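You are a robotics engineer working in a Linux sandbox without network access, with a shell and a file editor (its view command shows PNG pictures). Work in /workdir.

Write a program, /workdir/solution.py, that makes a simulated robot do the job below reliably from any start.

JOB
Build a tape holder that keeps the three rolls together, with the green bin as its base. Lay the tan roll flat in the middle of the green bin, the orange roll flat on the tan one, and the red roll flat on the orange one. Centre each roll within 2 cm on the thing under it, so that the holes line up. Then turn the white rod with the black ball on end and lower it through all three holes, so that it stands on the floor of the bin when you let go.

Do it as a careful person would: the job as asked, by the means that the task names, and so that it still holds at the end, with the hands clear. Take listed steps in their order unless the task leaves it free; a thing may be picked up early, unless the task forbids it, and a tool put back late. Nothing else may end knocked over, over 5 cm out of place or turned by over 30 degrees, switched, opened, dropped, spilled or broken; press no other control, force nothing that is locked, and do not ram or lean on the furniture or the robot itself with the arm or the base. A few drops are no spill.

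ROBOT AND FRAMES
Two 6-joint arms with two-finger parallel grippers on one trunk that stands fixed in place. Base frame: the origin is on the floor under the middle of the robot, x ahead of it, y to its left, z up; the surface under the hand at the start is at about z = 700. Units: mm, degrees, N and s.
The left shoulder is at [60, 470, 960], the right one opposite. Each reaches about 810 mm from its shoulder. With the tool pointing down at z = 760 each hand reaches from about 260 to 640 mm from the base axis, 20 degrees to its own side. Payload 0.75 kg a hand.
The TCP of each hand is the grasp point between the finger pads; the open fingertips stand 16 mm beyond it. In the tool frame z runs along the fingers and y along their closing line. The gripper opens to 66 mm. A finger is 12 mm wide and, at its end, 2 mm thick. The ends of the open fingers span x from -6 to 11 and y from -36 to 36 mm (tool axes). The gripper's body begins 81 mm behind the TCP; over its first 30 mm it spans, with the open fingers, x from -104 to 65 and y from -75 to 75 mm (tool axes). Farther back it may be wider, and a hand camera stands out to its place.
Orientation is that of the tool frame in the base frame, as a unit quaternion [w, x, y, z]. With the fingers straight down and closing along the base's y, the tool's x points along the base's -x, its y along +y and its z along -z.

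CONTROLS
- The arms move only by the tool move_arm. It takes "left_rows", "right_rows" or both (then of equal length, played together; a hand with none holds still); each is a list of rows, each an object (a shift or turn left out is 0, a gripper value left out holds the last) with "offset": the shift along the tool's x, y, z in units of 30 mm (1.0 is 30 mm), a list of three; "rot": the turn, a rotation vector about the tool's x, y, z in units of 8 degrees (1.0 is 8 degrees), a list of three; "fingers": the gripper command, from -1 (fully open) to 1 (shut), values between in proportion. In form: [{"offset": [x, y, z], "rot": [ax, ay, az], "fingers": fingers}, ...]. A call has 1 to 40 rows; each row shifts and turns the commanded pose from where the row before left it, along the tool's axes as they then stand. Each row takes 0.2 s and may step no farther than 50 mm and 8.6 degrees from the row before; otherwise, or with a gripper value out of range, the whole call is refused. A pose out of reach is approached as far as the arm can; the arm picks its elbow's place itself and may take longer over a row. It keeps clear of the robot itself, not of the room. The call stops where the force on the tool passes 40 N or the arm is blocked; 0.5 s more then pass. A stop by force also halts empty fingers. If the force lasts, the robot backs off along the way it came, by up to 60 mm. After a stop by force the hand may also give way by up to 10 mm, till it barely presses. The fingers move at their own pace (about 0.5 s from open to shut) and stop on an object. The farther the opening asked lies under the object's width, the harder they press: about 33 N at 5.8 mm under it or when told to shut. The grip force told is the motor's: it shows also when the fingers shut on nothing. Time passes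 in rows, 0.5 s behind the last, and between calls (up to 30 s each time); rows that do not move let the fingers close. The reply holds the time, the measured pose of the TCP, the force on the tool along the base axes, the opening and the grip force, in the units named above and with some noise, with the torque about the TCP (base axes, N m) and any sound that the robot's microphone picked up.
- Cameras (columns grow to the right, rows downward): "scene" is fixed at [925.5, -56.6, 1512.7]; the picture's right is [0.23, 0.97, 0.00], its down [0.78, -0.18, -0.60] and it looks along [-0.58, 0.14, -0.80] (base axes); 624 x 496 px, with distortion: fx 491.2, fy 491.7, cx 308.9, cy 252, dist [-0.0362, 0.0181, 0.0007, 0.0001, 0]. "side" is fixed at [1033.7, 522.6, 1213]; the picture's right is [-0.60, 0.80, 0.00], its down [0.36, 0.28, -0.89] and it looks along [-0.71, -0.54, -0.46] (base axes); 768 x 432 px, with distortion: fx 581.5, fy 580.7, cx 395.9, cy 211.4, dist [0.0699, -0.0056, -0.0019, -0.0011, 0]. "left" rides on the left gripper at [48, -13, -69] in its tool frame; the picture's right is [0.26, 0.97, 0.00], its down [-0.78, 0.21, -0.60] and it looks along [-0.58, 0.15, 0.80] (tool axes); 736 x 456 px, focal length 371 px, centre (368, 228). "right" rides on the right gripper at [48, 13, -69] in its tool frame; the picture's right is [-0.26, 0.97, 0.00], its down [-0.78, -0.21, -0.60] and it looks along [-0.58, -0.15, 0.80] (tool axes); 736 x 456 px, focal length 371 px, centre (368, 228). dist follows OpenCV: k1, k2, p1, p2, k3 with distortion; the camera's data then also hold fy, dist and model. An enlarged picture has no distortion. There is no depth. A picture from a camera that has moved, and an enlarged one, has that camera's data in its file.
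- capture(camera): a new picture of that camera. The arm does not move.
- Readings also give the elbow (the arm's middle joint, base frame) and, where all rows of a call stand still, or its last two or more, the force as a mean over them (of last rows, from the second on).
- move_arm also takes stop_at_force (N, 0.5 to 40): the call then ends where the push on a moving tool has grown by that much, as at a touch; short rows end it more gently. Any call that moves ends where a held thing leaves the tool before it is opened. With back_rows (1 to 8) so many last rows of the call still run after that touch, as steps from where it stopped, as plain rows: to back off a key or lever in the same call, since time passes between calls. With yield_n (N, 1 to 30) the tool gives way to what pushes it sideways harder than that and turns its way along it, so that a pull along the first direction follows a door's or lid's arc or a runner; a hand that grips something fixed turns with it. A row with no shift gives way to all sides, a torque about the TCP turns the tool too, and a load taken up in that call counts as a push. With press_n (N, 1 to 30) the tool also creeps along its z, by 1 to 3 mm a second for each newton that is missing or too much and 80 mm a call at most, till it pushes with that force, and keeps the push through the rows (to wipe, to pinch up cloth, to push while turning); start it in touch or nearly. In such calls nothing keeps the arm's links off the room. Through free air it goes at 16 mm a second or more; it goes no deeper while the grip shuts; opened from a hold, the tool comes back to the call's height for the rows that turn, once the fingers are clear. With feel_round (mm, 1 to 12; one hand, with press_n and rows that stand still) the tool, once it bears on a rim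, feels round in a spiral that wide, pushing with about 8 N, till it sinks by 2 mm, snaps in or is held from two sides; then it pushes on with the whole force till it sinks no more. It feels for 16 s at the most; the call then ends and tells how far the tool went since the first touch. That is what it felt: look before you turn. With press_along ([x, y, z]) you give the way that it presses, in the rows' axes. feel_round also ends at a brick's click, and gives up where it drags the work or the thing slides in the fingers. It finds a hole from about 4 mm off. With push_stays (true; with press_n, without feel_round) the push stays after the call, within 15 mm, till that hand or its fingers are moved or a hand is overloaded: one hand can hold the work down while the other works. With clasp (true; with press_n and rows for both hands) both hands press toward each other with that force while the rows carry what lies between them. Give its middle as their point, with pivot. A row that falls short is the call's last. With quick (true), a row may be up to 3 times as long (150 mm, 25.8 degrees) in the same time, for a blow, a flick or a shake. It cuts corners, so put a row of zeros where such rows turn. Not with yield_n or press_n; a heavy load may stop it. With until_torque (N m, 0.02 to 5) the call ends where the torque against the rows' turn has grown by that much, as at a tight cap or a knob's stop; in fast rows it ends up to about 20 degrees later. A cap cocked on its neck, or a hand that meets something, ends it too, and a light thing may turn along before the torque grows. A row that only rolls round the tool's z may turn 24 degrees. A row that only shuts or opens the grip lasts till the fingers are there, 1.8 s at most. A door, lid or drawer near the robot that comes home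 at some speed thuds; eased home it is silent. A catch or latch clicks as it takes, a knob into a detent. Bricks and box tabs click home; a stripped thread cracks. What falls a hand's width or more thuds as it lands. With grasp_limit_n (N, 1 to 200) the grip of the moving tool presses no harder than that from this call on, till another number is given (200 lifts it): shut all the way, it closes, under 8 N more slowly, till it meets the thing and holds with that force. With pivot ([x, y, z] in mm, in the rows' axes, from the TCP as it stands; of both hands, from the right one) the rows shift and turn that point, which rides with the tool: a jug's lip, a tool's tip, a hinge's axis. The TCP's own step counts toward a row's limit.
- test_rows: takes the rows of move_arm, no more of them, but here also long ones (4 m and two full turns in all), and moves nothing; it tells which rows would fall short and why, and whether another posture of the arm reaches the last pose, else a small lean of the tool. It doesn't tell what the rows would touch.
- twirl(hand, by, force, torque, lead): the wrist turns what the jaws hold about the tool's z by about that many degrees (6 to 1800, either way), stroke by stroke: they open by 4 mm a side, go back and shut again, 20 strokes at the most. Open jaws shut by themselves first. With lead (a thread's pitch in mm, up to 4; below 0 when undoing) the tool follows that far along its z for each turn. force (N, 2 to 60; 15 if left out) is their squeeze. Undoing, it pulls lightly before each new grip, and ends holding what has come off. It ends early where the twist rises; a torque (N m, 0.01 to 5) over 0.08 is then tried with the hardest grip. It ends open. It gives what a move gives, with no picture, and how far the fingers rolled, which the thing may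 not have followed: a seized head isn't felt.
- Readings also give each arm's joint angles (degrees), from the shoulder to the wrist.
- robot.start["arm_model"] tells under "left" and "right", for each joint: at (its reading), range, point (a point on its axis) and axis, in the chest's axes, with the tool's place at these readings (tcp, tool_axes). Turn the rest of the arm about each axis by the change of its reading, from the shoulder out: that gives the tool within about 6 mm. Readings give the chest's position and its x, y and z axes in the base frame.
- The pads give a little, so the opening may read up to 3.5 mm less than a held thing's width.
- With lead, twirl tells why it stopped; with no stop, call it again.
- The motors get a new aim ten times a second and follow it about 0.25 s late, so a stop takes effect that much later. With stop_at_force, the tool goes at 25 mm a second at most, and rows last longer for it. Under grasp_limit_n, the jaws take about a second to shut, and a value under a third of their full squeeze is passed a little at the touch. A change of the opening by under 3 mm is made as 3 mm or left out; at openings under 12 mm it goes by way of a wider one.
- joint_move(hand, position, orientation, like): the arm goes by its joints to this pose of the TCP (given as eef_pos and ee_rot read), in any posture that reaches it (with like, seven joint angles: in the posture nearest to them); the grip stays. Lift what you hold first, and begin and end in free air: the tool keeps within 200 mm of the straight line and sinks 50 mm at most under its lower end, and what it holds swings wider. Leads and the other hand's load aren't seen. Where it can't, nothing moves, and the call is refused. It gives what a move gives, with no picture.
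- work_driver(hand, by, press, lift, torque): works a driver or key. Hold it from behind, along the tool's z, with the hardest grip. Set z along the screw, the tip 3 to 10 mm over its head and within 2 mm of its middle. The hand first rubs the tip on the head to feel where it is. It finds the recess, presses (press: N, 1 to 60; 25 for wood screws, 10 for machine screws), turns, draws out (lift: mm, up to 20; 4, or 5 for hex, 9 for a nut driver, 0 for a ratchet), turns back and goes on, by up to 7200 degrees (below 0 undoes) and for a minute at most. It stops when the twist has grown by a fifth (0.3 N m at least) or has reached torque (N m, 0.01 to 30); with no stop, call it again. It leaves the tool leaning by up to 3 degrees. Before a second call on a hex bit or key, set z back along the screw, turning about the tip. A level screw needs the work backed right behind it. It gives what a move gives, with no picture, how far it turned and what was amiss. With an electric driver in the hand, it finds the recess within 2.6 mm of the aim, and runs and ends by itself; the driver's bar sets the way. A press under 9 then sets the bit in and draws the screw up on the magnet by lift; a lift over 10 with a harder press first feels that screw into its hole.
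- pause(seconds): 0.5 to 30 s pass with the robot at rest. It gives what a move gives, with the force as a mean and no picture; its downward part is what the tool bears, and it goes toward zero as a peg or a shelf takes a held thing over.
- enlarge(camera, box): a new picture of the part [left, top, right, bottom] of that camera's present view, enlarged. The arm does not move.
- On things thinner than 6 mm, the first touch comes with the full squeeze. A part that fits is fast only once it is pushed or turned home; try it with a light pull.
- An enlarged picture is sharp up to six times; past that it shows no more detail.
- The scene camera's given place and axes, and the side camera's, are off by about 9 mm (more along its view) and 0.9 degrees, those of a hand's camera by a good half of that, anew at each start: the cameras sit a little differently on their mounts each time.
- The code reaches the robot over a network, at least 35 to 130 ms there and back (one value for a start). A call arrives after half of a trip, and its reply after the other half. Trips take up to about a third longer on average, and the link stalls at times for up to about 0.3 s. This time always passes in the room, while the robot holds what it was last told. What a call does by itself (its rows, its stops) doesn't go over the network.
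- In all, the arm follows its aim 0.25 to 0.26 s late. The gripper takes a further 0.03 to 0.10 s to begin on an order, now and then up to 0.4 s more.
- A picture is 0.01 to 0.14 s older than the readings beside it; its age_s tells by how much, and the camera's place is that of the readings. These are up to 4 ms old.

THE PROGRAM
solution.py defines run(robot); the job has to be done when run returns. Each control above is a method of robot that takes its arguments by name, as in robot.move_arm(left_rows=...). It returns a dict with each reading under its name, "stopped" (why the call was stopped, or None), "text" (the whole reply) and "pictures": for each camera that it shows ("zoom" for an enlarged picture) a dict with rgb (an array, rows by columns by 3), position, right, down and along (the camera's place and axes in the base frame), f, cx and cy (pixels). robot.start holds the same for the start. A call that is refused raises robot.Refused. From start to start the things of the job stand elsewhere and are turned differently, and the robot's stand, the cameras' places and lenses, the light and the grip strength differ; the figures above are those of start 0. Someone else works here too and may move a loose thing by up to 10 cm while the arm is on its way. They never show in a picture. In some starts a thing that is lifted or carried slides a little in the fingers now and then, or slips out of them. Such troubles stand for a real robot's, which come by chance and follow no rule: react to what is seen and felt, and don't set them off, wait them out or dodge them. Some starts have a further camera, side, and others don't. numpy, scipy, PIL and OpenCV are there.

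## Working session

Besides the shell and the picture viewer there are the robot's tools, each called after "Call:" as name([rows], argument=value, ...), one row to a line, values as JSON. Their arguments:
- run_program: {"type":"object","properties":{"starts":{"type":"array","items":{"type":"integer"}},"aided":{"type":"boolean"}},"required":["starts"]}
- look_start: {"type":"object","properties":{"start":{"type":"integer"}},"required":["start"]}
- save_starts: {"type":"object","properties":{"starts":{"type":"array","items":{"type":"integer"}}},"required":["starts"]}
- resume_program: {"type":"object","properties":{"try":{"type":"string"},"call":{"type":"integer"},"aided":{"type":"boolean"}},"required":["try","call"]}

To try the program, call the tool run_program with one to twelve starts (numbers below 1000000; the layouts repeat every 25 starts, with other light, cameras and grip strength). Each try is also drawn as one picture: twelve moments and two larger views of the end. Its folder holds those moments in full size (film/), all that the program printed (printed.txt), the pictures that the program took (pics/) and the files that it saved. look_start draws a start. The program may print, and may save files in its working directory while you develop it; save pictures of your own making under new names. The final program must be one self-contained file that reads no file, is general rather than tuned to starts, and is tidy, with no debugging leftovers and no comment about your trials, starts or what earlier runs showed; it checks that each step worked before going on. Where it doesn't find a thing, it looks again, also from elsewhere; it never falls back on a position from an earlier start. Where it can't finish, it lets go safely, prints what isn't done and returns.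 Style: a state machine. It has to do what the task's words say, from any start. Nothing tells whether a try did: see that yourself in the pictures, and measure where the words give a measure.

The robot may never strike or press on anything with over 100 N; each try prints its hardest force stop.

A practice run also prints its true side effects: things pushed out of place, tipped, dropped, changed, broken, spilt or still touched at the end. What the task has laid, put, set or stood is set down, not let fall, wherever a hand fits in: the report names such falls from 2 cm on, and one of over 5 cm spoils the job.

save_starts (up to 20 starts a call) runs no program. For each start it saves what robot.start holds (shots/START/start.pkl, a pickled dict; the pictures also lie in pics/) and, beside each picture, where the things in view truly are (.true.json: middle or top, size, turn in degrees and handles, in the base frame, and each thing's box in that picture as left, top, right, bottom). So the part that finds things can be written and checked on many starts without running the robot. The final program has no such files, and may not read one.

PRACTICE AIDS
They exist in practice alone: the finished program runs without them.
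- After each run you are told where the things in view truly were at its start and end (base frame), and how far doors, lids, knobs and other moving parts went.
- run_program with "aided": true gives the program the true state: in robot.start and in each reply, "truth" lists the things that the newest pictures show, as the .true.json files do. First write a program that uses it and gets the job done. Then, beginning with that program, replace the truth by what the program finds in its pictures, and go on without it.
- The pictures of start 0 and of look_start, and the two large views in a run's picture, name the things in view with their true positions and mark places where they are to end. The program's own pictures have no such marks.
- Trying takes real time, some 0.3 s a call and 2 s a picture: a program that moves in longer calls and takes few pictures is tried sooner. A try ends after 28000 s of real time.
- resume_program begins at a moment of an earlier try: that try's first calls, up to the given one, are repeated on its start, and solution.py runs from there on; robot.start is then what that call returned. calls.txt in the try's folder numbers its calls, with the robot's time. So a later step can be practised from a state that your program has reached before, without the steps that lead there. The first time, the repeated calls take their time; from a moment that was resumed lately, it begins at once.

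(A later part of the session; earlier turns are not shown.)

```bash
cd /workdir && cat src/g_arm.py src/h_world.py
```

```text
# ---------------------------------------------------------------- moving an arm

class Trouble(Exception):
    """A step has not gone as it should."""


class Arm:
    """One arm. `tool` is where its tool truly is, as far as the pictures have told."""

    OPEN = 66.0
    AT_REST = np.array([0.0, 1, 1, 0, 0, 0])
    AS_LENGTHS = np.array([1, 1, 1, 3, 3, 3.0])

    def __init__(self, robot, hand):
        self.robot, self.hand = robot, hand
        self.chain = Chain(robot.start, hand)
        self.offsets, self.remainder, self.sighted = np.zeros(6), np.zeros(6), False
        self.slack, self.opening = self.AT_REST, self.OPEN
        self.read(robot.start)
        picture = robot.start["pictures"][hand]
        self.gains = colour_balance(picture["rgb"])
        mount = Body(inverse(self.tool) @ camera_pose(picture))
        sight = View(picture, mount, self.gains), Fingers(self.width)
        Fit([sight], {mount: [3.5, 3.5, 3.5, 0.3, 0.3, 0.3]}, (12, 6, 3, 1.5))
        self.mount = mount.pose

    def read(self, reply):
        axes = Rotation.from_quat(np.roll(reply[self.hand + "_ee_rot"], -1)).as_matrix()
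        self.joints = self.chain.solve(pose(reply[self.hand + "_eef_pos"], axes))[0]
        self.width = reply[self.hand + "_width"]

    @property
    def tool(self):
        return moved(self.chain.forward(self.joints + self.offsets), self.remainder[:3], self.remainder[3:])

    def view(self):
        picture = self.robot.capture(camera=self.hand)["pictures"][self.hand]
        return View(picture, Body(self.tool), self.gains, self.mount)

    def learn(self, tool):
        """Takes the tool's pose as a picture shows it, and puts the difference down to the joints."""
        joints = self.joints + self.offsets
        slopes = self.chain.jacobian(joints) * self.AS_LENGTHS[:, None]
        error = difference(tool, self.chain.forward(joints)) * self.AS_LENGTHS
        self.offsets = self.offsets + np.linalg.solve(slopes.T @ slopes + np.eye(6), slopes.T @ error)
        self.remainder = difference(tool, self.chain.forward(self.joints + self.offsets))
        self.sighted = True

    def solve(self, tool):
        """The joint readings at which the tool is in this pose, and the reach to spare."""
        joints, spare = self.chain.solve(moved(tool, -self.remainder[:3], -self.remainder[3:]))
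        return joints - self.offsets, spare

    def ease(self, tool):
        """How far the pose is from the arm's limits and from a straight wrist; below 0 it won't do."""
        joints, spare = self.solve(tool)
        room = np.minimum(joints - self.chain.low, self.chain.high - joints) - [10, 1.5, 5, 75, 10, 15]
        return min(spare - 10, 2 * (joints[4] - 14), *(room * [2, 5, 2, 2, 2, 2]))

    def coordinates(self, tool):
        """Distance and bearing from the shoulder, height, spin of the wrist and lean of the fingers."""
        place = tool[:3, 3] - self.chain.shoulder
        upright = turn_onto(tool[:3, 2], -UP) @ tool[:3, :3]
        roll = self.solve(tool)[0][5]
        spin = roll + wrap(bearing(place) - bearing(-upright[:, 0]) - roll)
        return np.r_[np.hypot(*place[:2]), bearing(place), place[2], spin, turn_vector(upright.T @ tool[:3, :3])]

    def pose_at(self, coordinates):
        distance, swing, height, spin = coordinates[:4]
        return pose(self.chain.shoulder + distance * heading(swing) + height * UP,
                    about_z(swing - spin) @ DOWN @ turn(coordinates[4:]))

    def between(self, start, end, step):
        """Poses after `start` up to `end`, on an arc about the shoulder and at most `step` apart."""
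        a, b = self.coordinates(start), self.coordinates(end)
        change = abs(b - a)
        length = np.linalg.norm([change[0], np.radians(change[1]) * max(a[0], b[0]), change[2]])
        angle = abs(b[1] - a[1] - b[3] + a[3]) + np.linalg.norm(change[4:])
        count = int(np.ceil(max(length / step, 4 * angle / step, 1)))
        return [self.pose_at(a + (b - a) * (i + 1) / count) for i in range(count)]

    def command(self, joints):
        """The pose to ask for so that the joints, which drag by their friction, come to these angles."""
        reach = apart(self.chain.links(joints)[1], self.chain.shoulder)
        drag = np.array([0.13, 1.04 + 0.0016 * (reach - 450), 0.36, 0.13, 0.15, 0.17])
        return self.chain.forward(joints + [0, -0.25 - drag[1], -0.45, 0, 0.1, 0] + drag * self.slack)

    def go(self, *tools, step=24.0):
        """Moves the tool through the poses, by about `step` mm a row."""
        joints, commands = self.joints, [self.command(self.joints)]
        for start, end, following in zip((self.tool, *tools), tools, (*tools[1:], tools[-1])):
            for tool in self.between(start, end, step):
                aim = self.solve(tool)[0]
                self.slack = np.clip(self.slack + (aim - joints) / 0.06, -1, 1)
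                joints, last, command = aim, commands[-1], self.command(aim)
                size = difference(command, last)
                count = int(np.ceil(max(np.linalg.norm(size[:3]) / 40, np.linalg.norm(size[3:]) / 8, 1)))
                commands += [blend(last, command, (i + 1) / count) for i in range(count)]
            if angle_between(end[:3, 3] - start[:3, 3], following[:3, 3] - end[:3, 3]) > 50:
                commands.append(commands[-1])  # The arm trails: it is let catch up at corners and at the end.
        steps = [inverse(a) @ b for a, b in zip(commands, commands[1:])]
        rows = [{"offset": (s[:3, 3] / 30).tolist(), "rot": (turn_vector(s[:3, :3]) / 8).tolist()} for s in steps]
        for first in range(0, len(rows), 40):
            self.play(rows[first:first + 40])

    def settle(self, tool, tolerance):
        """Nudges the tool till it is within the tolerance of the pose, and tells whether it is."""
        for _ in range(3):
            if self.miss(tool) > tolerance:
                self.go(tool)
        return self.miss(tool) <= tolerance

    def miss(self, tool):
        return np.linalg.norm(tool[:3, 3] - self.tool[:3, 3])

    def grip(self, opening, force=200.0):
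        self.opening = opening
        self.play([{}], grasp_limit_n=force)

    def play(self, rows, **options):
        options[self.hand + "_rows"] = [dict(row, fingers=1 - 2 * self.opening / self.OPEN) for row in rows]
        reply = self.robot.move_arm(**options)
        self.read(reply)
        if reply["stopped"]:
            self.slack = self.AT_REST
            raise Trouble(f"the {self.hand} arm was {reply['stopped']}")

# ---------------------------------------------------------------- what the cameras have shown

class World:
    """The things of the job. One that is in a hand, or whose place isn't known, is not `found`."""

    CLUTTER_TOP = TABLE_Z + 72

    def __init__(self, robot):
        self.robot = robot
        self.bin, self.rod = Bin(), Rod()
        self.rolls = [Roll("tan", 48), Roll("orange", 50), Roll("red", 48)]
        self.order = [self.bin, *self.rolls, self.rod]
        self.views = {name: View(picture, Body(camera_pose(picture)), colour_balance(picture["rgb"]))
                      for name, picture in robot.start["pictures"].items() if name not in HANDS}
        self.aligned = self.anchored = False
        self.bare = self.tidy = np.full(GRID.shape[:2], 99.0)

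    @property
    def things(self):
        return [thing for thing in self.order if thing.found]

    @property
    def holder(self):
        """The bin and what is in its place on it, from the bottom up."""
        return list(itertools.takewhile(self.in_place, self.order))

    def seat(self, thing):
        """Where the thing's middle belongs, given the things that go under it."""
        under = self.order[1:self.order.index(thing)]
        middle = np.mean([other.position for other in under or [self.bin]], axis=0)
        height = Rod.HALF if thing is self.rod else thing.rest + sum(2 * roll.rest for roll in under)
        return np.r_[middle[:2], TABLE_Z + Bin.FLOOR_Z + height]

    def in_place(self, thing):
        if thing is self.bin or not thing.found:
            return thing.found
        seat = self.seat(thing)
        if thing is self.rod:
            return thing.tilt > 65 and apart(thing.position, seat) < 25 and abs(thing.position[2] - seat[2]) < 10
        under = self.order[self.order.index(thing) - 1]
        return thing.tilt < 4 and apart(thing.position, under.position) < 13 and abs(thing.position[2] - seat[2]) < 5

    def settle(self, thing):
        """A thing that lies nearly flat, near the table or its seat, lies flat on it."""
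        bases = [TABLE_Z]
        if thing in self.rolls and apart(thing.position, self.bin.position) < 40:
            bases.append(self.seat(thing)[2] - thing.rest)
        for base in bases:
            if thing.tilt < 3.5 and abs(thing.position[2] - thing.rest - base) < 4:
                thing.level(base)

    def room(self, points, ignore=None):
        """How far the points keep from the things."""
        return min([thing.distance(points).min() for thing in self.things if thing is not ignore], default=999.0)

    def clutter_room(self, points):
        """How far the points keep from whatever else is on the table."""
        return np.maximum(self.lookup(self.tidy, points), points[:, 2] - self.CLUTTER_TOP).min()

    @staticmethod
    def lookup(chart, points):
        cells = np.clip(np.round((points[:, :2] - GRID[0, 0]) / CELL), 0, np.array(chart.shape) - 1)
        return chart[tuple(cells.astype(int).T)]

    # The fixed cameras

    def wide_views(self):
        for name, view in self.views.items():
            self.views[name] = View(self.robot.capture(camera=name)["pictures"][name], view.body, view.gains)
        return list(self.views.values())

    def close_views(self, points):
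        """Enlarged pictures of the points, from those of the fixed cameras that take them in."""
        views = []
        for name, view in self.views.items():
            if view.shows(points).mean() > 0.5:
                pixels = view.project(points)
                box = np.r_[np.maximum(pixels.min(0) - 18, 0), np.minimum(pixels.max(0) + 18, view.size)]
                picture = self.robot.enlarge(camera=name, box=box.astype(int).tolist())["pictures"]["zoom"]
                views.append(View(picture, Body(view.body.pose), view.gains))
        return views

    def refresh(self, held=None):
        """Looks for everything with the fixed cameras. Gives the things that they don't show."""
        views, holder = self.wide_views(), self.holder
        if not self.aligned:
            self.align(*views)
        covered = [roll for roll in self.rolls if roll in holder][:-1]
        unseen = [thing for thing in self.order
                  if thing is not held and thing not in covered and not self.locate(thing, views)]
        cameras = {view.body: [3, 3, 3, 0.3, 0.3, 0.3] for view in views}
        self.adjust(views, cameras, (4, 2), [thing for thing in self.things if thing not in unseen + covered])
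        return unseen

    def align(self, first, *others):
        """Shifts the other fixed cameras so that they see the things where the first one does."""
        for thing in self.order:
            self.locate(thing, [first])
        for view in others:
            shifts = []
            for thing in self.things:
                known = thing.pose
                near = [guess for guess in likely_poses(thing, view) if apart(guess[:3, 3], known[:3, 3]) < 70]
                if best_fit(thing, [view], near, self.things):
                    shifts.append(known[:3, 3] - thing.position)
                thing.pose = known
            if shifts:
                view.body.pose = moved(view.body.pose, np.median(shifts, axis=0))
        self.adjust([first, *others], {view.body: [8, 8, 8, 0.7, 0.7, 0.7] for view in (first, *others)}, (14, 8, 4, 2))
        self.aligned = len(self.things) > 1

    def locate(self, thing, views, within=np.inf):
        """Finds the thing in the pictures, where it was or elsewhere, and tells whether they show it."""
        before, riders = thing.pose, self.holder[1:] if thing is self.bin else []
        share = thing.found and best_fit(thing, views, [before], self.things, reaches=(8, 4, 2))
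        if share < 0.65 or apart(thing.position, before[:3, 3]) > 4:
            guesses = [guess for view in views for guess in likely_poses(thing, view)
                       if apart(guess[:3, 3], before[:3, 3]) < within]
            share = best_fit(thing, views, [before] * thing.found + guesses, self.things)
        if share:
            thing.found = True
            self.settle(thing)
        if apart(thing.position, before[:3, 3]) > 6:
            for rider in riders:
                rider.pose = thing.pose @ inverse(before) @ rider.pose
        return share > 0

    def adjust(self, views, free, reaches, things=None, shift=5.0, sights=(), others=()):
        """Fits the things and the `free` bodies together."""
        things = self.things if things is None else things
        free = {**{thing: doubt_of(thing, shift, shift / 2) for thing in things}, **free}
        return Fit([*itertools.product(views, things), *sights], free, reaches, [*self.things, *others])

    def chart_table(self):
        """Charts how far each cell is from where the table isn't seen bare, and from clutter."""
        bare, area = np.zeros((2, *GRID.shape[:2]), bool)
        for view in self.views.values():
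            eye, behind = view.camera[:3, 3], np.zeros(GRID.shape[:2], np.uint8)
            for thing in self.things:
                cast = eye + (thing.points - eye) * ((TABLE_Z - eye[2]) / (thing.points[:, 2:] - eye[2]))
                cells = ((cast[:, :2] - GRID[0, 0]) / CELL).astype(np.int32)[:, ::-1]
                cv2.fillConvexPoly(behind, cv2.convexHull(cells.copy()), 1)
            outline = table_area(view) > 0
            bare |= outline & (from_above(view, "table", TABLE_Z) > 0.5)
            area |= outline & (cv2.dilate(behind, np.ones((7, 7))) == 0)
        clutter = cv2.morphologyEx((area & ~bare).astype(np.uint8), cv2.MORPH_OPEN, np.ones((5, 5)))
        bare = cv2.morphologyEx(bare.astype(np.uint8), cv2.MORPH_CLOSE, np.ones((3, 3)))
        self.bare = CELL * cv2.distanceTransform(bare, cv2.DIST_L2, 3)
        self.tidy = CELL * np.minimum(cv2.distanceTransform(1 - clutter, cv2.DIST_L2, 3), 25)

    # The hands' cameras

    def take_bearings(self, arm, target):
        """Learns from a picture of the target, and of what is near it, where the hand truly is."""
        view, believed = arm.view(), arm.tool
        leeway = 25 if arm.sighted else 75
        guesses, best = [believed], None
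        if not arm.sighted:
            base = target.position[2] - target.rest
            guesses += [moved(believed, target.position - p[:3, 3]) for p in likely_poses(target, view, base, 3)]
        for guess in guesses:
            view.body.pose = guess
            fit = Fit([(view, thing) for thing in self.things], {view.body: [10, 10, 8, 4, 4, 4]},
                      (10, 5, 2.5) if arm.sighted else (25, 12, 6, 3), self.things)
            if apart(view.body.position, believed[:3, 3]) < leeway and (best is None or fit.merit() > best[0]):
                best = fit.merit(), view.body.pose
        view.body.pose = best[1] if best else believed
        if not self.locate(target, [view], leeway) or not best:
            arm.sighted = False
            raise Trouble(f"the {arm.hand} hand's camera doesn't show the {target.name} where it was")
        self.adjust([view], {view.body: [5, 5, 5, 2, 2, 2]}, (3, 1.5), shift=2.0)
        if not self.anchored:  # The arm tells the hand's place better than the fixed cameras do.
            shift, self.anchored = (believed[:3, 3] - view.body.position) * [1, 1, 0], True
            for body in (view.body, *self.things, *(fixed.body for fixed in self.views.values())):
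                body.pose = moved(body.pose, shift)
            self.chart_table()
        arm.learn(view.body.pose)

    def measure(self, arm, thing, held):
        """Sees how the thing now sits in the fingers. Gives that and the picture."""
        view, tool = arm.view(), arm.tool
        guesses = [tool @ pose(axes=about_y(angle)) @ held for angle in (0, 12, -12, 25, -25)]
        for some in (guesses[:1], guesses):
            share = best_fit(thing, [view], some, (), [6, 6, 6, 6, 6, 6], (10, 6, 3, 1.5))
            if share > 0.7:
                break
        if not share:
            raise Trouble(f"the {thing.name} isn't seen in the fingers")
        return inverse(tool) @ thing.pose, view

    def relate(self, arm, thing, held):
        """Sees how the held thing sits in the fingers and where it is among the others. Gives the former."""
        held, view = self.measure(arm, thing, held)
        view.body, view.mount = thing, inverse(held) @ arm.mount
        near = [other for other in self.things if apart(other.position, thing.position) < 120]
        close = self.close_views(np.vstack([other.points for other in (thing, *near)]))
        free = {thing: [6, 6, 4, 1.5, 1.5, 1.5], **{zoom.body: [3, 3, 3, 0.05, 0.05, 0.05] for zoom in close}}
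        fit = self.adjust([view, *close], free, (12, 6, 3, 1.5), shift=2.0, others=[thing],
                          sights=[(zoom, thing) for zoom in close])
        if near and not any(fit.confirms(other, share=0.35) for other in near):
            raise Trouble(f"what is under the {thing.name} isn't seen where it was")
        arm.learn(thing.pose @ inverse(held))
        return held

    def inspect(self, arm, thing):
        """Takes a close look at a thing that the hand has just let go."""
        view, close = arm.view(), self.close_views(thing.points)
        free = {thing: [6] * 6, view.body: [3, 3, 2, 1, 1, 1], **{zoom.body: [2, 2, 2, 0.05, 0.05, 0.05] for zoom in close}}
        thing.found = self.adjust([view, *close], free, (12, 6, 3, 1.5), shift=2.0).confirms(thing)
        self.settle(thing)
```

```bash
cd /workdir && cat src/i_plan.py
```

```text
# ---------------------------------------------------------------- planning a move

Grip = collections.namedtuple("Grip", "opening least most force")
WALL = Grip(opening=44, least=13, most=23, force=200)
TUBE = Grip(opening=38, least=20, most=29, force=200)
BALL = Grip(opening=56, least=35, most=44, force=10)  # So light that the rod pivots and comes to hang.
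PAD = np.array([3.0, 0, 0])  # The middle between the finger pads, in the tool frame.
LEANS = (0, 10, -10, 20, -20, 30, -30, 42, -42)
HAND_BODY = np.array([*itertools.product(np.linspace(-104, 65, 6), np.linspace(-75, 75, 5), (-81, -111)),
                      *itertools.product((30, 70), (-35, 0, 35), (-50,)),
                      *itertools.product((-50, 50), (-50, 50), (-150, -200))], float)
# The tan roll has little play in the bin. It goes in tilted, nudges one long wall with its low
# side and then comes level: height over its seat, shift toward that wall, and tilt.
INTO_THE_BIN = ((74, 0, 8), (53, 0, 8), (51, 8, 8), (36, 5, 5), (22, 2.5, 0), (-1, 2.5, 0))


def finger_points(opening):
    sections = ((16, -1.3, 8.5, 1.5), (-6, -7, 13, 8.5), (-29, -12, 17, 15.6), (-55, -19, 22, 22))
    return np.array([(x, side * (opening / 2 + thickness), z)
                     for z, back, front, thickness in sections for x in (back, front) for side in (-1, 1)])


def wall_grasps(roll, leans):
    """For each way of holding the wall, the tool's poses round the ring, in the roll's frame."""
    for face, side, lean in itertools.product((np.eye(3), DOWN), (90, -90), leans):
        if (roll.pose[:3, :3] @ face)[2, 2] > -0.3:
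            first = pose([roll.WALL_MIDDLE, 0, roll.rest - 17], about_z(side) @ DOWN @ about_y(lean)) @ pose(-PAD)
            yield [pose(axes=face @ about_z(angle)) @ first for angle in range(0, 360, 15)]


def rod_grasps(rod, grip):
    """The tool's poses at the ball or across the middle of the tube, in the rod's frame."""
    middle, sways = (rod.point(rod.BALL_X), (0, 8, -8)) if grip is BALL else (rod.position, (0, 12, -12, 24, -24))
    for yaw, sway, lean in itertools.product(range(0, 360, 30 if rod.tilt > 78 else 180), sways, LEANS):
        axes = about_z(bearing(rod.axis) + yaw) @ DOWN @ turn([sway, 0, 0]) @ about_y(lean)
        yield [inverse(rod.pose) @ pose(middle, axes) @ pose(-PAD - UP * (2 + abs(sway) / 4))]


class Move:
    """One arm's taking of one thing, to put it in the holder or, if `spot` is a pose, on the table there."""

    def __init__(self, world, arm, thing, grip, grasp, spot):
        self.world, self.arm, self.thing, self.grip, self.grasp, self.spot = world, arm, thing, grip, grasp, spot
        self.held, self.hanging = inverse(grasp), grip is BALL
        self.yaw, self.side, self.setbacks = 0.0, 1, 0

    @property
    def into_bin(self):
        return self.spot is None and self.thing is self.world.rolls[0]

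    @property
    def support(self):
        return self.world.order[self.world.order.index(self.thing) - 1]

    def rate(self, tools, opening):
        """How well the arm takes the poses and the hand fits in at the last of them."""
        ease = min(self.arm.ease(tool) for tool in tools)
        if ease < 0:
            return -np.inf
        fingers, body = to_world(tools[-1], finger_points(opening)), to_world(tools[-1], HAND_BODY)
        room = min(self.world.room(fingers, self.thing) - 2, self.world.room(body) - 8, body[:, 2].min() - TABLE_Z - 12)
        if room < 0 or fingers[:, 2].min() < TABLE_Z + 2.5:
            return -np.inf
        tidy = self.world.clutter_room(np.r_[fingers, body])
        return min(ease, 30) + 1.5 * min(room, 15) + 2 * min(tidy, 15) - 0.6 * angle_between(tools[-1][:3, 2], -UP)

    # Taking it

    @property
    def pick(self):
        return self.thing.pose @ self.grasp

    def way_up(self):
        """The tool's poses as it lifts the thing. The rod's ball rises on an arc, toward the foot if need be."""
        pick = self.pick
        if not self.hanging:
            return [raised(pick, 35)]
        rise = max(TABLE_Z + Rod.HALF + Rod.BALL_X + 30 - pick[2, 3], 35)
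        tops = {pull: moved(pick, rise * UP - pull * self.thing.axis * [1, 1, 0]) for pull in (0, 80, 160)}
        pull = max(tops, key=lambda pull: min(self.arm.ease(tops[pull]), 10))
        return [moved(pick, rise * np.sin(a) * UP - pull * (1 - np.cos(a)) * self.thing.axis * [1, 1, 0])
                for a in np.radians((15, 35, 60, 90))]

    def rate_pick(self):
        if self.arm.ease(self.pick) < 0:
            return -np.inf
        return self.rate([raised(self.pick, 70), self.way_up()[-1], self.pick], self.grip.opening)

    # Putting it down

    def holding(self, middle, yaw):
        """The tool's pose in which the thing is at `middle` and lies or stands as it is to."""
        axis = DOWN @ self.held[:3, :3] @ self.thing.AXIS
        aim = UP if self.grip is BALL else self.thing.flat_axis(axis)
        axes = about_z(yaw) @ turn_onto(axis, aim) @ DOWN
        return pose(middle - axes @ self.held[:3, 3], axes)

    def way_down(self):
        """The tool's poses from over the goal down to it."""
        world = self.world
        middle = world.seat(self.thing) if self.spot is None else self.spot[:3, 3]
        if not self.into_bin:
            tool = self.holding(middle, self.yaw)
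            return [raised(tool, height) for height in ((164, 110, -1.5) if self.grip is BALL else (30, 10, -1.5))]
        tool = self.holding(middle, bearing(world.bin.pose[:3, 0]) + self.yaw)
        across = self.side * world.bin.pose[:3, 1]
        return [pose(middle + height * UP + shift * across, turn(tilt * np.cross(UP, across))) @ moved(tool, -middle)
                for height, shift, tilt in INTO_THE_BIN]

    def turns(self):
        """The yaws of the tool, and sides of the bin, with which the thing can be put down."""
        if self.into_bin:  # A flat of the roll is in the fingers; two other flats have to face the long walls.
            return itertools.product((72, 108, 252, 288), (1, -1))
        if self.grip is TUBE:
            axis = self.holding(UP, 0)[:3, :3] @ self.held[:3, 0]
            return [(bearing(self.spot[:3, 0]) - bearing(axis), 1)]
        return itertools.product(range(0, 360, 15), (1,))

    def rate_drop(self):
        way = self.way_down()
        merit = self.rate(way, self.grip.most)
        eye = way[0] @ self.arm.mount
        in_sight = angle_between(eye[:3, 2], way[0][:3, 3] - 250 * UP - eye[:3, 3]) < 42
        return merit + 10 * in_sight

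    def choose_drop(self, start):
        """Settles on the best way to put the thing down, coming from the pose `start`. Gives its merit."""
        spin, options = self.arm.coordinates(start)[3], []
        for self.yaw, self.side in self.turns():
            merit = self.rate_drop()
            if merit > -np.inf:
                merit -= 0.06 * abs(self.arm.coordinates(self.way_down()[0])[3] - spin)
            options.append((merit, self.yaw, self.side))
        merit, self.yaw, self.side = max(options)
        return merit

    def hang(self, lean):
        """Takes the rod to hang by its ball from a tool that leans so far."""
        axes = about_y(90 - lean)
        self.held = pose(PAD + 2 * UP - Rod.BALL_X * axes[:, 0], axes)

    def choose_hang(self):
        """Settles on a lean and yaw of the tool that also do if the rod hangs a little aslant."""
        leans, yaws = np.arange(-64, 65, 8), [yaw for yaw, _ in self.turns()]
        merits = np.zeros((len(leans), len(yaws)))
        for (i, lean), (j, self.yaw) in itertools.product(enumerate(leans), enumerate(yaws)):
            self.hang(lean)
            merits[i, j] = self.rate_drop()
        merits = merits[1:-1] + np.maximum(np.minimum(merits[:-2], merits[2:]), -40)
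        i, j = np.unravel_index(merits.argmax(), merits.shape)
        self.hang(leans[i + 1])
        self.yaw = yaws[j]
        return merits[i, j] / 2

    def load(self, tool):
        """Points on the thing while the tool holds it in that pose."""
        if self.hanging:
            ball = to_world(tool, PAD)
            return to_world(pose(ball - Rod.BALL_X * UP, about_y(-90)), Rod.hull)
        return to_world(tool @ self.held, self.thing.hull)


def route(world, arm, end, load=None, margin=32):
    """A low way for the tool to a pose over `end` that keeps the hand and its load clear of everything."""
    start = arm.tool
    hand = np.r_[finger_points(max(arm.opening, arm.width)), HAND_BODY]

    def room(tool):
        points = to_world(tool, hand) if load is None else np.r_[to_world(tool, hand), load(tool)]
        return min(world.room(points), world.clutter_room(points), points[:, 2].min() - TABLE_Z)

    tools, heights, ceilings = [start, *arm.between(start, end, 22)], [], []
    for tool in tools:
        lifts = [lift for lift in range(0, 260, 8) if lift == 0 or arm.ease(raised(tool, lift)) > -6]
        lift = next((lift for lift in lifts if room(raised(tool, lift)) >= margin), lifts[-1])
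        if room(raised(tool, lift)) < 6 or (tool is not start and arm.ease(raised(tool, lift)) < -12):
            raise Trouble(f"the {arm.hand} arm has no clear way to where it is to go")
        heights.append(tool[2, 3] + lift)
        ceilings.append(tool[2, 3] + lifts[-1])
    steps = np.arange(len(tools))
    heights = np.minimum(np.max(np.array(heights) - 14 * abs(steps - steps[:, None]), axis=1), ceilings)
    return [raised(tool, height - tool[2, 3]) for tool, height in zip(tools, heights)]


class Planner:
    def __init__(self, world, arms):
        self.world, self.arms = world, arms
        self.hangs = {}

    def grips(self, thing, spot):
        if isinstance(thing, Roll):
            snug = spot is None and thing is self.world.rolls[0]
            return [(WALL, grasps) for grasps in wall_grasps(thing, LEANS[:5] if snug else LEANS)]
        grip = BALL if spot is None else TUBE
        return [(grip, grasps) for grasps in rod_grasps(thing, grip)]

    def direct(self, thing, spot=None):
        """The best single move of the thing into the holder or onto the spot, with its merit."""
        best = -np.inf, None
        for arm, (grip, grasps) in itertools.product(self.arms, self.grips(thing, spot)):
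            moves = [Move(self.world, arm, thing, grip, grasp, spot) for grasp in grasps]
            merit, move = max(((move.rate_pick(), move) for move in moves), key=lambda option: option[0])
            if merit == -np.inf:
                continue
            if grip is BALL:
                if arm not in self.hangs:
                    self.hangs[arm] = move.choose_hang(), move.held, move.yaw
                more, move.held, move.yaw = self.hangs[arm]
            else:
                more = move.choose_drop(move.pick)
            if merit + more > best[0]:
                best = merit + more, move
        return best

    def spots(self, thing):
        """Poses in which the thing would lie on bare table with room round it, the handiest first."""
        world, spots = self.world, []
        for place, yaw in itertools.product(GRID[::7, ::7].reshape(-1, 2), thing.yaws[::4]):
            spot = pose([*place, TABLE_Z + thing.rest], about_z(yaw))
            handle = to_world(spot, [Rod.BALL_X * (thing is world.rod), 0, 0])
            reach = min(apart(handle, arm.chain.shoulder) for arm in self.arms)
            if 260 < reach < 590 and world.lookup(world.bare, spot[None, :3, 3]) > 20:
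                points = to_world(spot, thing.hull)
                if world.lookup(world.bare, points).min() > 14 and world.room(points, thing) > 28:
                    spots.append((apart(place, thing.position) + 0.5 * apart(handle, world.bin.position), spot))
        return [spot for _, spot in sorted(spots, key=lambda option: option[0])]

    def relay(self, thing, onward=True):
        """A move of the thing to a spot on the table; if `onward`, to one from which it can go into the holder."""
        here, options = thing.pose, []
        for spot in self.spots(thing)[:400]:
            thing.pose = spot
            further = self.direct(thing)[0] if onward else 0.0
            thing.pose = here
            if further > -np.inf:
                merit, move = self.direct(thing, spot)
                if move:
                    options.append((merit + further, move))
            if len(options) >= 8:
                break
        return max(options, key=lambda option: option[0], default=(-np.inf, None))


def parking_poses(world, arm):
    """Poses near the shoulder, first those in which the arm hides least of the table."""
    outward = np.sign(arm.chain.shoulder[1])
    table = np.array(list(itertools.product(range(320, 640, 75), range(-400, 401, 80), [TABLE_Z + 40])), float)

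    def hiding(tool):
        elbow, wrist, _ = arm.chain.links(arm.solve(tool)[0])
        links = np.r_[np.linspace(elbow, wrist, 6), np.linspace(wrist, tool[:3, 3], 5)]
        total = 0.0
        for view in world.views.values():
            eye = view.camera[:3, 3]
            off = np.linalg.norm(np.cross(unit(table - eye)[:, None], links - eye), axis=-1).min(1)
            total += np.exp(-(off / 110) ** 2).sum()
        return total + 0.01 * abs(arm.coordinates(tool)[1])

    return sorted((arm.pose_at([270, outward * swing, 40, 0, 0, 0, 0])
                   for swing in (-5, 20, 45, 70)), key=hiding)
```

```bash
cd /workdir && cat src/j_job.py dev/diag.py
```

```text
# ---------------------------------------------------------------- the job

class State(enum.Enum):
    SURVEY = "park the arms and find the things"
    PLAN = "choose the next move"
    APPROACH = "bring the open hand over the thing"
    GRASP = "take hold of it"
    LIFT = "lift it; the rod turns on end"
    CARRY = "bring it over its goal"
    ALIGN = "line it up with its goal"
    LOWER = "set it down"
    RELEASE = "let go and look at it"
    RECOVER = "get back to where the job can go on"
    GIVE_UP = "let go safely and tell what isn't done"
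    DONE = "stop"


class Job:
    MOST_TROUBLES, MOST_STEPS = 16, 260
    # The roll has ten flats. How much thicker its wall is in the fingers, by the angle from a flat.
    FLAT_WIDTH, OFF_FLAT, THICKER = 15.8, (0, 2, 4, 8, 13, 18), (0, 0.1, 0.4, 1.5, 2.3, 2.7)

    def __init__(self, robot):
        self.robot, self.world = robot, World(robot)
        self.arms = [Arm(robot, hand) for hand in HANDS]
        self.parking = {arm: parking_poses(self.world, arm) for arm in self.arms}
        self.move, self.holding, self.troubles = None, False, 0

    def run(self):
        state = State.SURVEY
        for step in itertools.count():
            try:
                state = getattr(self, state.name.lower())()
            except (Trouble, self.robot.Refused) as trouble:
                print(f"Trouble in {state.name}: {trouble}")
                self.troubles += 1
                state = State.RECOVER
            if state is State.DONE:
                return
            if self.troubles > self.MOST_TROUBLES or step > self.MOST_STEPS:
                state = State.GIVE_UP

    def park(self, arm):
        place = self.parking[arm][0]
        if arm.miss(place) > 40:
            arm.opening = arm.OPEN
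            arm.go(*route(self.world, arm, place))

    def survey(self):
        for arm in self.arms:
            self.park(arm)
        for thing in self.world.refresh():
            thing.found = False
        self.world.chart_table()
        return State.PLAN

    def plan(self):
        world = self.world
        if len(world.holder) == len(world.order):
            print("The tape holder is built.")
            return State.DONE
        thing = world.order[len(world.holder)]
        if not thing.found:
            raise Trouble(f"the {thing.name} isn't found")
        planner = Planner(world, self.arms)
        self.move = planner.direct(thing)[1] or planner.relay(thing)[1]
        if self.move is None:
            raise Trouble(f"no hand can get at the {thing.name}")
        return State.APPROACH

    def approach(self):
        world, move, arm, thing = self.world, self.move, self.move.arm, self.move.thing
        for other in self.arms:
            if other is not arm:
                self.park(other)
        planned, arm.opening = thing.position, move.grip.opening
        arm.go(*route(world, arm, raised(move.pick, 90 if arm.sighted else 110)))
        world.refresh()
        if apart(thing.position, planned) < 12:
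            world.take_bearings(arm, thing)
        if apart(thing.position, planned) >= 12 or min(move.rate_pick(), move.rate_drop()) == -np.inf:
            return State.PLAN
        arm.go(raised(move.pick, 45), step=15)
        world.take_bearings(arm, thing)
        return State.GRASP

    def grasp(self):
        move, arm = self.move, self.move.arm
        if apart(arm.tool[:3, 3], move.pick[:3, 3]) > 4:
            arm.settle(raised(move.pick, 45), 3)
        arm.go(move.pick, step=10)
        self.world.take_bearings(arm, move.thing)
        if not arm.settle(move.pick, 2.0) and arm.miss(move.pick) > 5:
            raise Trouble(f"the fingers don't get round the {move.thing.name}")
        self.close()
        if move.into_bin:
            self.find_flat()
        return State.LIFT

    def close(self):
        self.move.arm.grip(0, self.move.grip.force)
        self.check_grip()

    def check_grip(self):
        move = self.move
        if not move.grip.least < move.arm.width < move.grip.most:
            raise Trouble(f"the fingers are {move.arm.width} mm apart and don't hold the {move.thing.name}")

    def find_flat(self):
        """Shifts the grip round the ring to where the wall is thinnest in the fingers."""
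        move, arm = self.move, self.move.arm
        first, angle, widths = move.grasp, 0.0, {}
        while True:
            widths[angle] = arm.width
            flats = angle + np.arange(-18, 18, 0.5)
            errors = np.array([width - self.FLAT_WIDTH - np.interp(abs(wrap(at - flats, 36)), self.OFF_FLAT, self.THICKER)
                               for at, width in widths.items()])
            flat = flats[np.argmin(np.sum(errors ** 2, axis=0) + 1e-4 * abs(flats))]
            if abs(flat - angle) < 3 or len(widths) > 4:
                return
            angle, move.grasp = flat, pose(axes=about_z(flat)) @ first
            arm.grip(arm.width + 16)
            arm.go(move.pick, step=8)
            arm.settle(move.pick, 2.5)
            self.close()

    def lift(self):
        move = self.move
        way = move.way_up()
        move.held = move.held if move.hanging else inverse(move.grasp)
        move.thing.found, self.holding = False, True
        move.arm.go(*way, step=12)
        self.check_grip()
        if not move.hanging:
            move.held = self.world.measure(move.arm, move.thing, move.held)[0]
        return State.CARRY

    def carry(self):
        world, move, arm = self.world, self.move, self.move.arm
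        if (move.choose_hang() if move.hanging else move.choose_drop(arm.tool)) == -np.inf:
            raise Trouble(f"the {move.thing.name} can't be put down as it is held")
        goal = move.way_down()[0]
        arm.go(*route(world, arm, goal, move.load))
        self.check_grip()
        world.refresh(held=move.thing)
        if move.spot is None and not world.in_place(move.support):
            raise Trouble(f"the {move.support.name} is out of place")
        return State.ALIGN if apart(move.way_down()[0][:3, 3], goal[:3, 3]) < 15 else State.CARRY

    def observe(self):
        move = self.move
        self.check_grip()
        move.held = self.world.relate(move.arm, move.thing, move.held)

    def align(self):
        move, arm = self.move, self.move.arm
        if move.hanging:
            move.hanging = False
            arm.grip(0)
        for _ in range(5):
            self.observe()
            if move.rate_drop() == -np.inf:
                return State.CARRY
            hover = move.way_down()[0]
            error = difference(hover, arm.tool)
            if np.hypot(*error[:2]) < 6 and -14 < error[2] < 4 and np.linalg.norm(error[3:]) < 2.5:
                return State.LOWER
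            arm.go(raised(hover, max(-error[2], 0) / 2), hover, step=10)
        raise Trouble(f"the {move.thing.name} can't be lined up")

    def lower(self):
        move, arm, thing = self.move, self.move.arm, self.move.thing
        for stage, leeway in ((slice(1, -1), 8), (slice(-1, None), 6)):
            way = move.way_down()[stage]
            aim = way[-1] @ move.held
            arm.go(*way, step=6)
            if arm.tool[2, 3] > way[-1][2, 3] + 2.5:
                arm.go(way[-1])
            self.observe()
            if thing.position[2] > aim[2, 3] + leeway or angle_between(thing.axis, aim[:3, :3] @ thing.AXIS) > 6:
                raise Trouble(f"the {thing.name} doesn't go down")
        return State.RELEASE

    def release(self):
        move, arm = self.move, self.move.arm
        arm.grip(arm.width + (11 if move.into_bin else 18))
        move.thing.found, self.holding = True, False
        arm.go(raised(arm.tool, 55), step=10)
        self.world.inspect(arm, move.thing)
        return State.SURVEY

    def recover(self):
        move = self.move
        if move is None:
            return State.SURVEY
        arm = move.arm
        if self.holding and move.grip.least < arm.width < move.grip.most:
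            move.setbacks += 1
            arm.go(raised(arm.tool, 40), step=10)
            if not move.hanging:
                move.held = self.world.measure(arm, move.thing, move.held)[0]
            return State.CARRY
        self.holding, self.move = False, None
        arm.grip(move.grip.opening)
        arm.go(raised(arm.tool, 50), step=10)
        return State.SURVEY

    def give_up(self):
        print("Not done:", ", ".join(thing.name for thing in self.world.order[len(self.world.holder):]))
        return State.DONE


def run(robot):
    Job(robot).run()


# ================= development hook (not part of the program)
import pickle, time, traceback
np.set_printoptions(precision=1,suppress=True,linewidth=200)
_NAMES={'tape roll':'tan roll','marking tape roll':'orange roll','warning tape roll':'red roll','parts bin':'green bin','downrod':'rod'}
NOSIDE=False
class _Rec:
    def __init__(s,robot):
        s._r=robot;s.log=[];s.truth={};s.Refused=robot.Refused;s.start=robot.start;s.note(robot.start);s.n=0
        if NOSIDE: s.start=dict(s.start,pictures={k:v for k,v in s.start['pictures'].items() if k!='side'})
        s.log.append(('start',None,s.strip(s.start)))
    def strip(s,r):
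        r=dict(r)
        if r.get('pictures'): r['pictures']={k:{a:b for a,b in p.items() if a!='rgb'} for k,p in r['pictures'].items()}
        return r
    def note(s,r):
        for t in r.get('truth') or []:
            if t['name'] in _NAMES: s.truth[_NAMES[t['name']]]=t
    def __getattr__(s,name):
        f=getattr(s._r,name)
        def call(**kw):
            try: r=f(**kw)
            except s.Refused as e:
                s.log.append((name,kw,('refused',str(e))));raise
            s.n+=1;s.note(r);s.log.append((name,kw,s.strip(r)));s.last=r
            if r.get('stopped'): print('   stopped:',r['text'][:60].replace('\n',' '),r['stopped'])
            if 'sound' in r.get('text',''): print('   SOUND',[l for l in r['text'].split('\n') if 'sound' in l])
            return r
        return call
def _report(job,rec,name,res):
    W=job.world;m=job.move;out=f'[{rec.n:3d}] {name:8s}->{res:8s}'
    def mid(t): return t.position+(30*UP if t is W.bin else 0)
    T=rec.truth;g=np.zeros(3)
    if 'green bin' in T and W.bin.found: g=np.array(T['green bin']['centre'])-mid(W.bin)
    if name=='survey':
        out+=f' gauge{g[:2]}'
        for t in W.order:
            out+=f' {t.name.split()[0]}'+(f'{(mid(t)+g-T[t.name]["centre"]) if t.name in T else mid(t)}' if t.found else ' MISSING')
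        out+=f' holder {len(W.holder)}'
    elif m is not None:
        a=m.arm;t=m.thing
        if name=='plan':
            c=a.coordinates(m.pick);d=a.coordinates(m.way_down()[-1])
            out+=f' {t.name} {a.hand} {"spot "+str(m.spot[:2,3]) if m.spot is not None else ""} pick{c[[0,3,4,5]].round()} drop{d[[0,3,4,5]].round()}'
        else:
            out+=f' w{a.width} tool{a.tool[:3,3]+g}'
            if name in('approach',): out+=f' off{a.offsets} rem{a.remainder[:3]}'
            if t.name in T:
                tt=T[t.name];out+=f' true{tt["centre"]} tilt{tt["tilt"]} est-true{t.position+g-tt["centre"]} tilt{t.tilt:.1f}'
                if isinstance(t,Roll) and name=='grasp': out+=f' phase{wrap(bearing(a.tool[:3,1])-tt["yaw"]-18,36):.1f}'
                if name in('align','lower','release') and 'green bin' in T: out+=f' inbin{(np.array(tt["centre"])-T["green bin"]["centre"])@about_z(T["green bin"]["yaw"])} ph{wrap(tt["yaw"]-T["green bin"]["yaw"],36)}'
            if job.holding: out+=f' held{m.held[:3,3]} ax{m.held[:3,:3]@t.AXIS*57.3}'
    print(out)
_run=run
def run(robot):
    rec=_Rec(robot);t0=time.process_time()
    for st in State:
        name=st.name.lower()
        if hasattr(Job,name) and not hasattr(getattr(Job,name),'wrapped'):
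            def wrap_(f,name):
                def g(self):
                    res='TROUBLE'
                    try:
                        r=f(self);res=r.name;return r
                    finally:
                        try: _report(self,self.robot,name,res)
                        except Exception as e: print('report failed',repr(e))
                g.wrapped=True;return g
            setattr(Job,name,wrap_(getattr(Job,name),name))
    if not hasattr(Job.close,'wrapped'):
        _close=Job.close
        def close(self):
            try: _close(self)
            finally:
                m=self.move;T=self.robot.truth.get(m.thing.name)
                if m.into_bin and T: print(f'      probe w{m.arm.width} phase{wrap(bearing(m.arm.tool[:3,1])-T["yaw"]-18,36):.1f}')
        close.wrapped=True;Job.close=close
    try: _run(rec)
    except Exception: traceback.print_exc();print(traceback.format_exc())
    finally:
        print('cpu %.0f s'%(time.process_time()-t0))
        if not getattr(robot,'replay',False): pickle.dump(rec.log,open('log.pkl','wb'))
```

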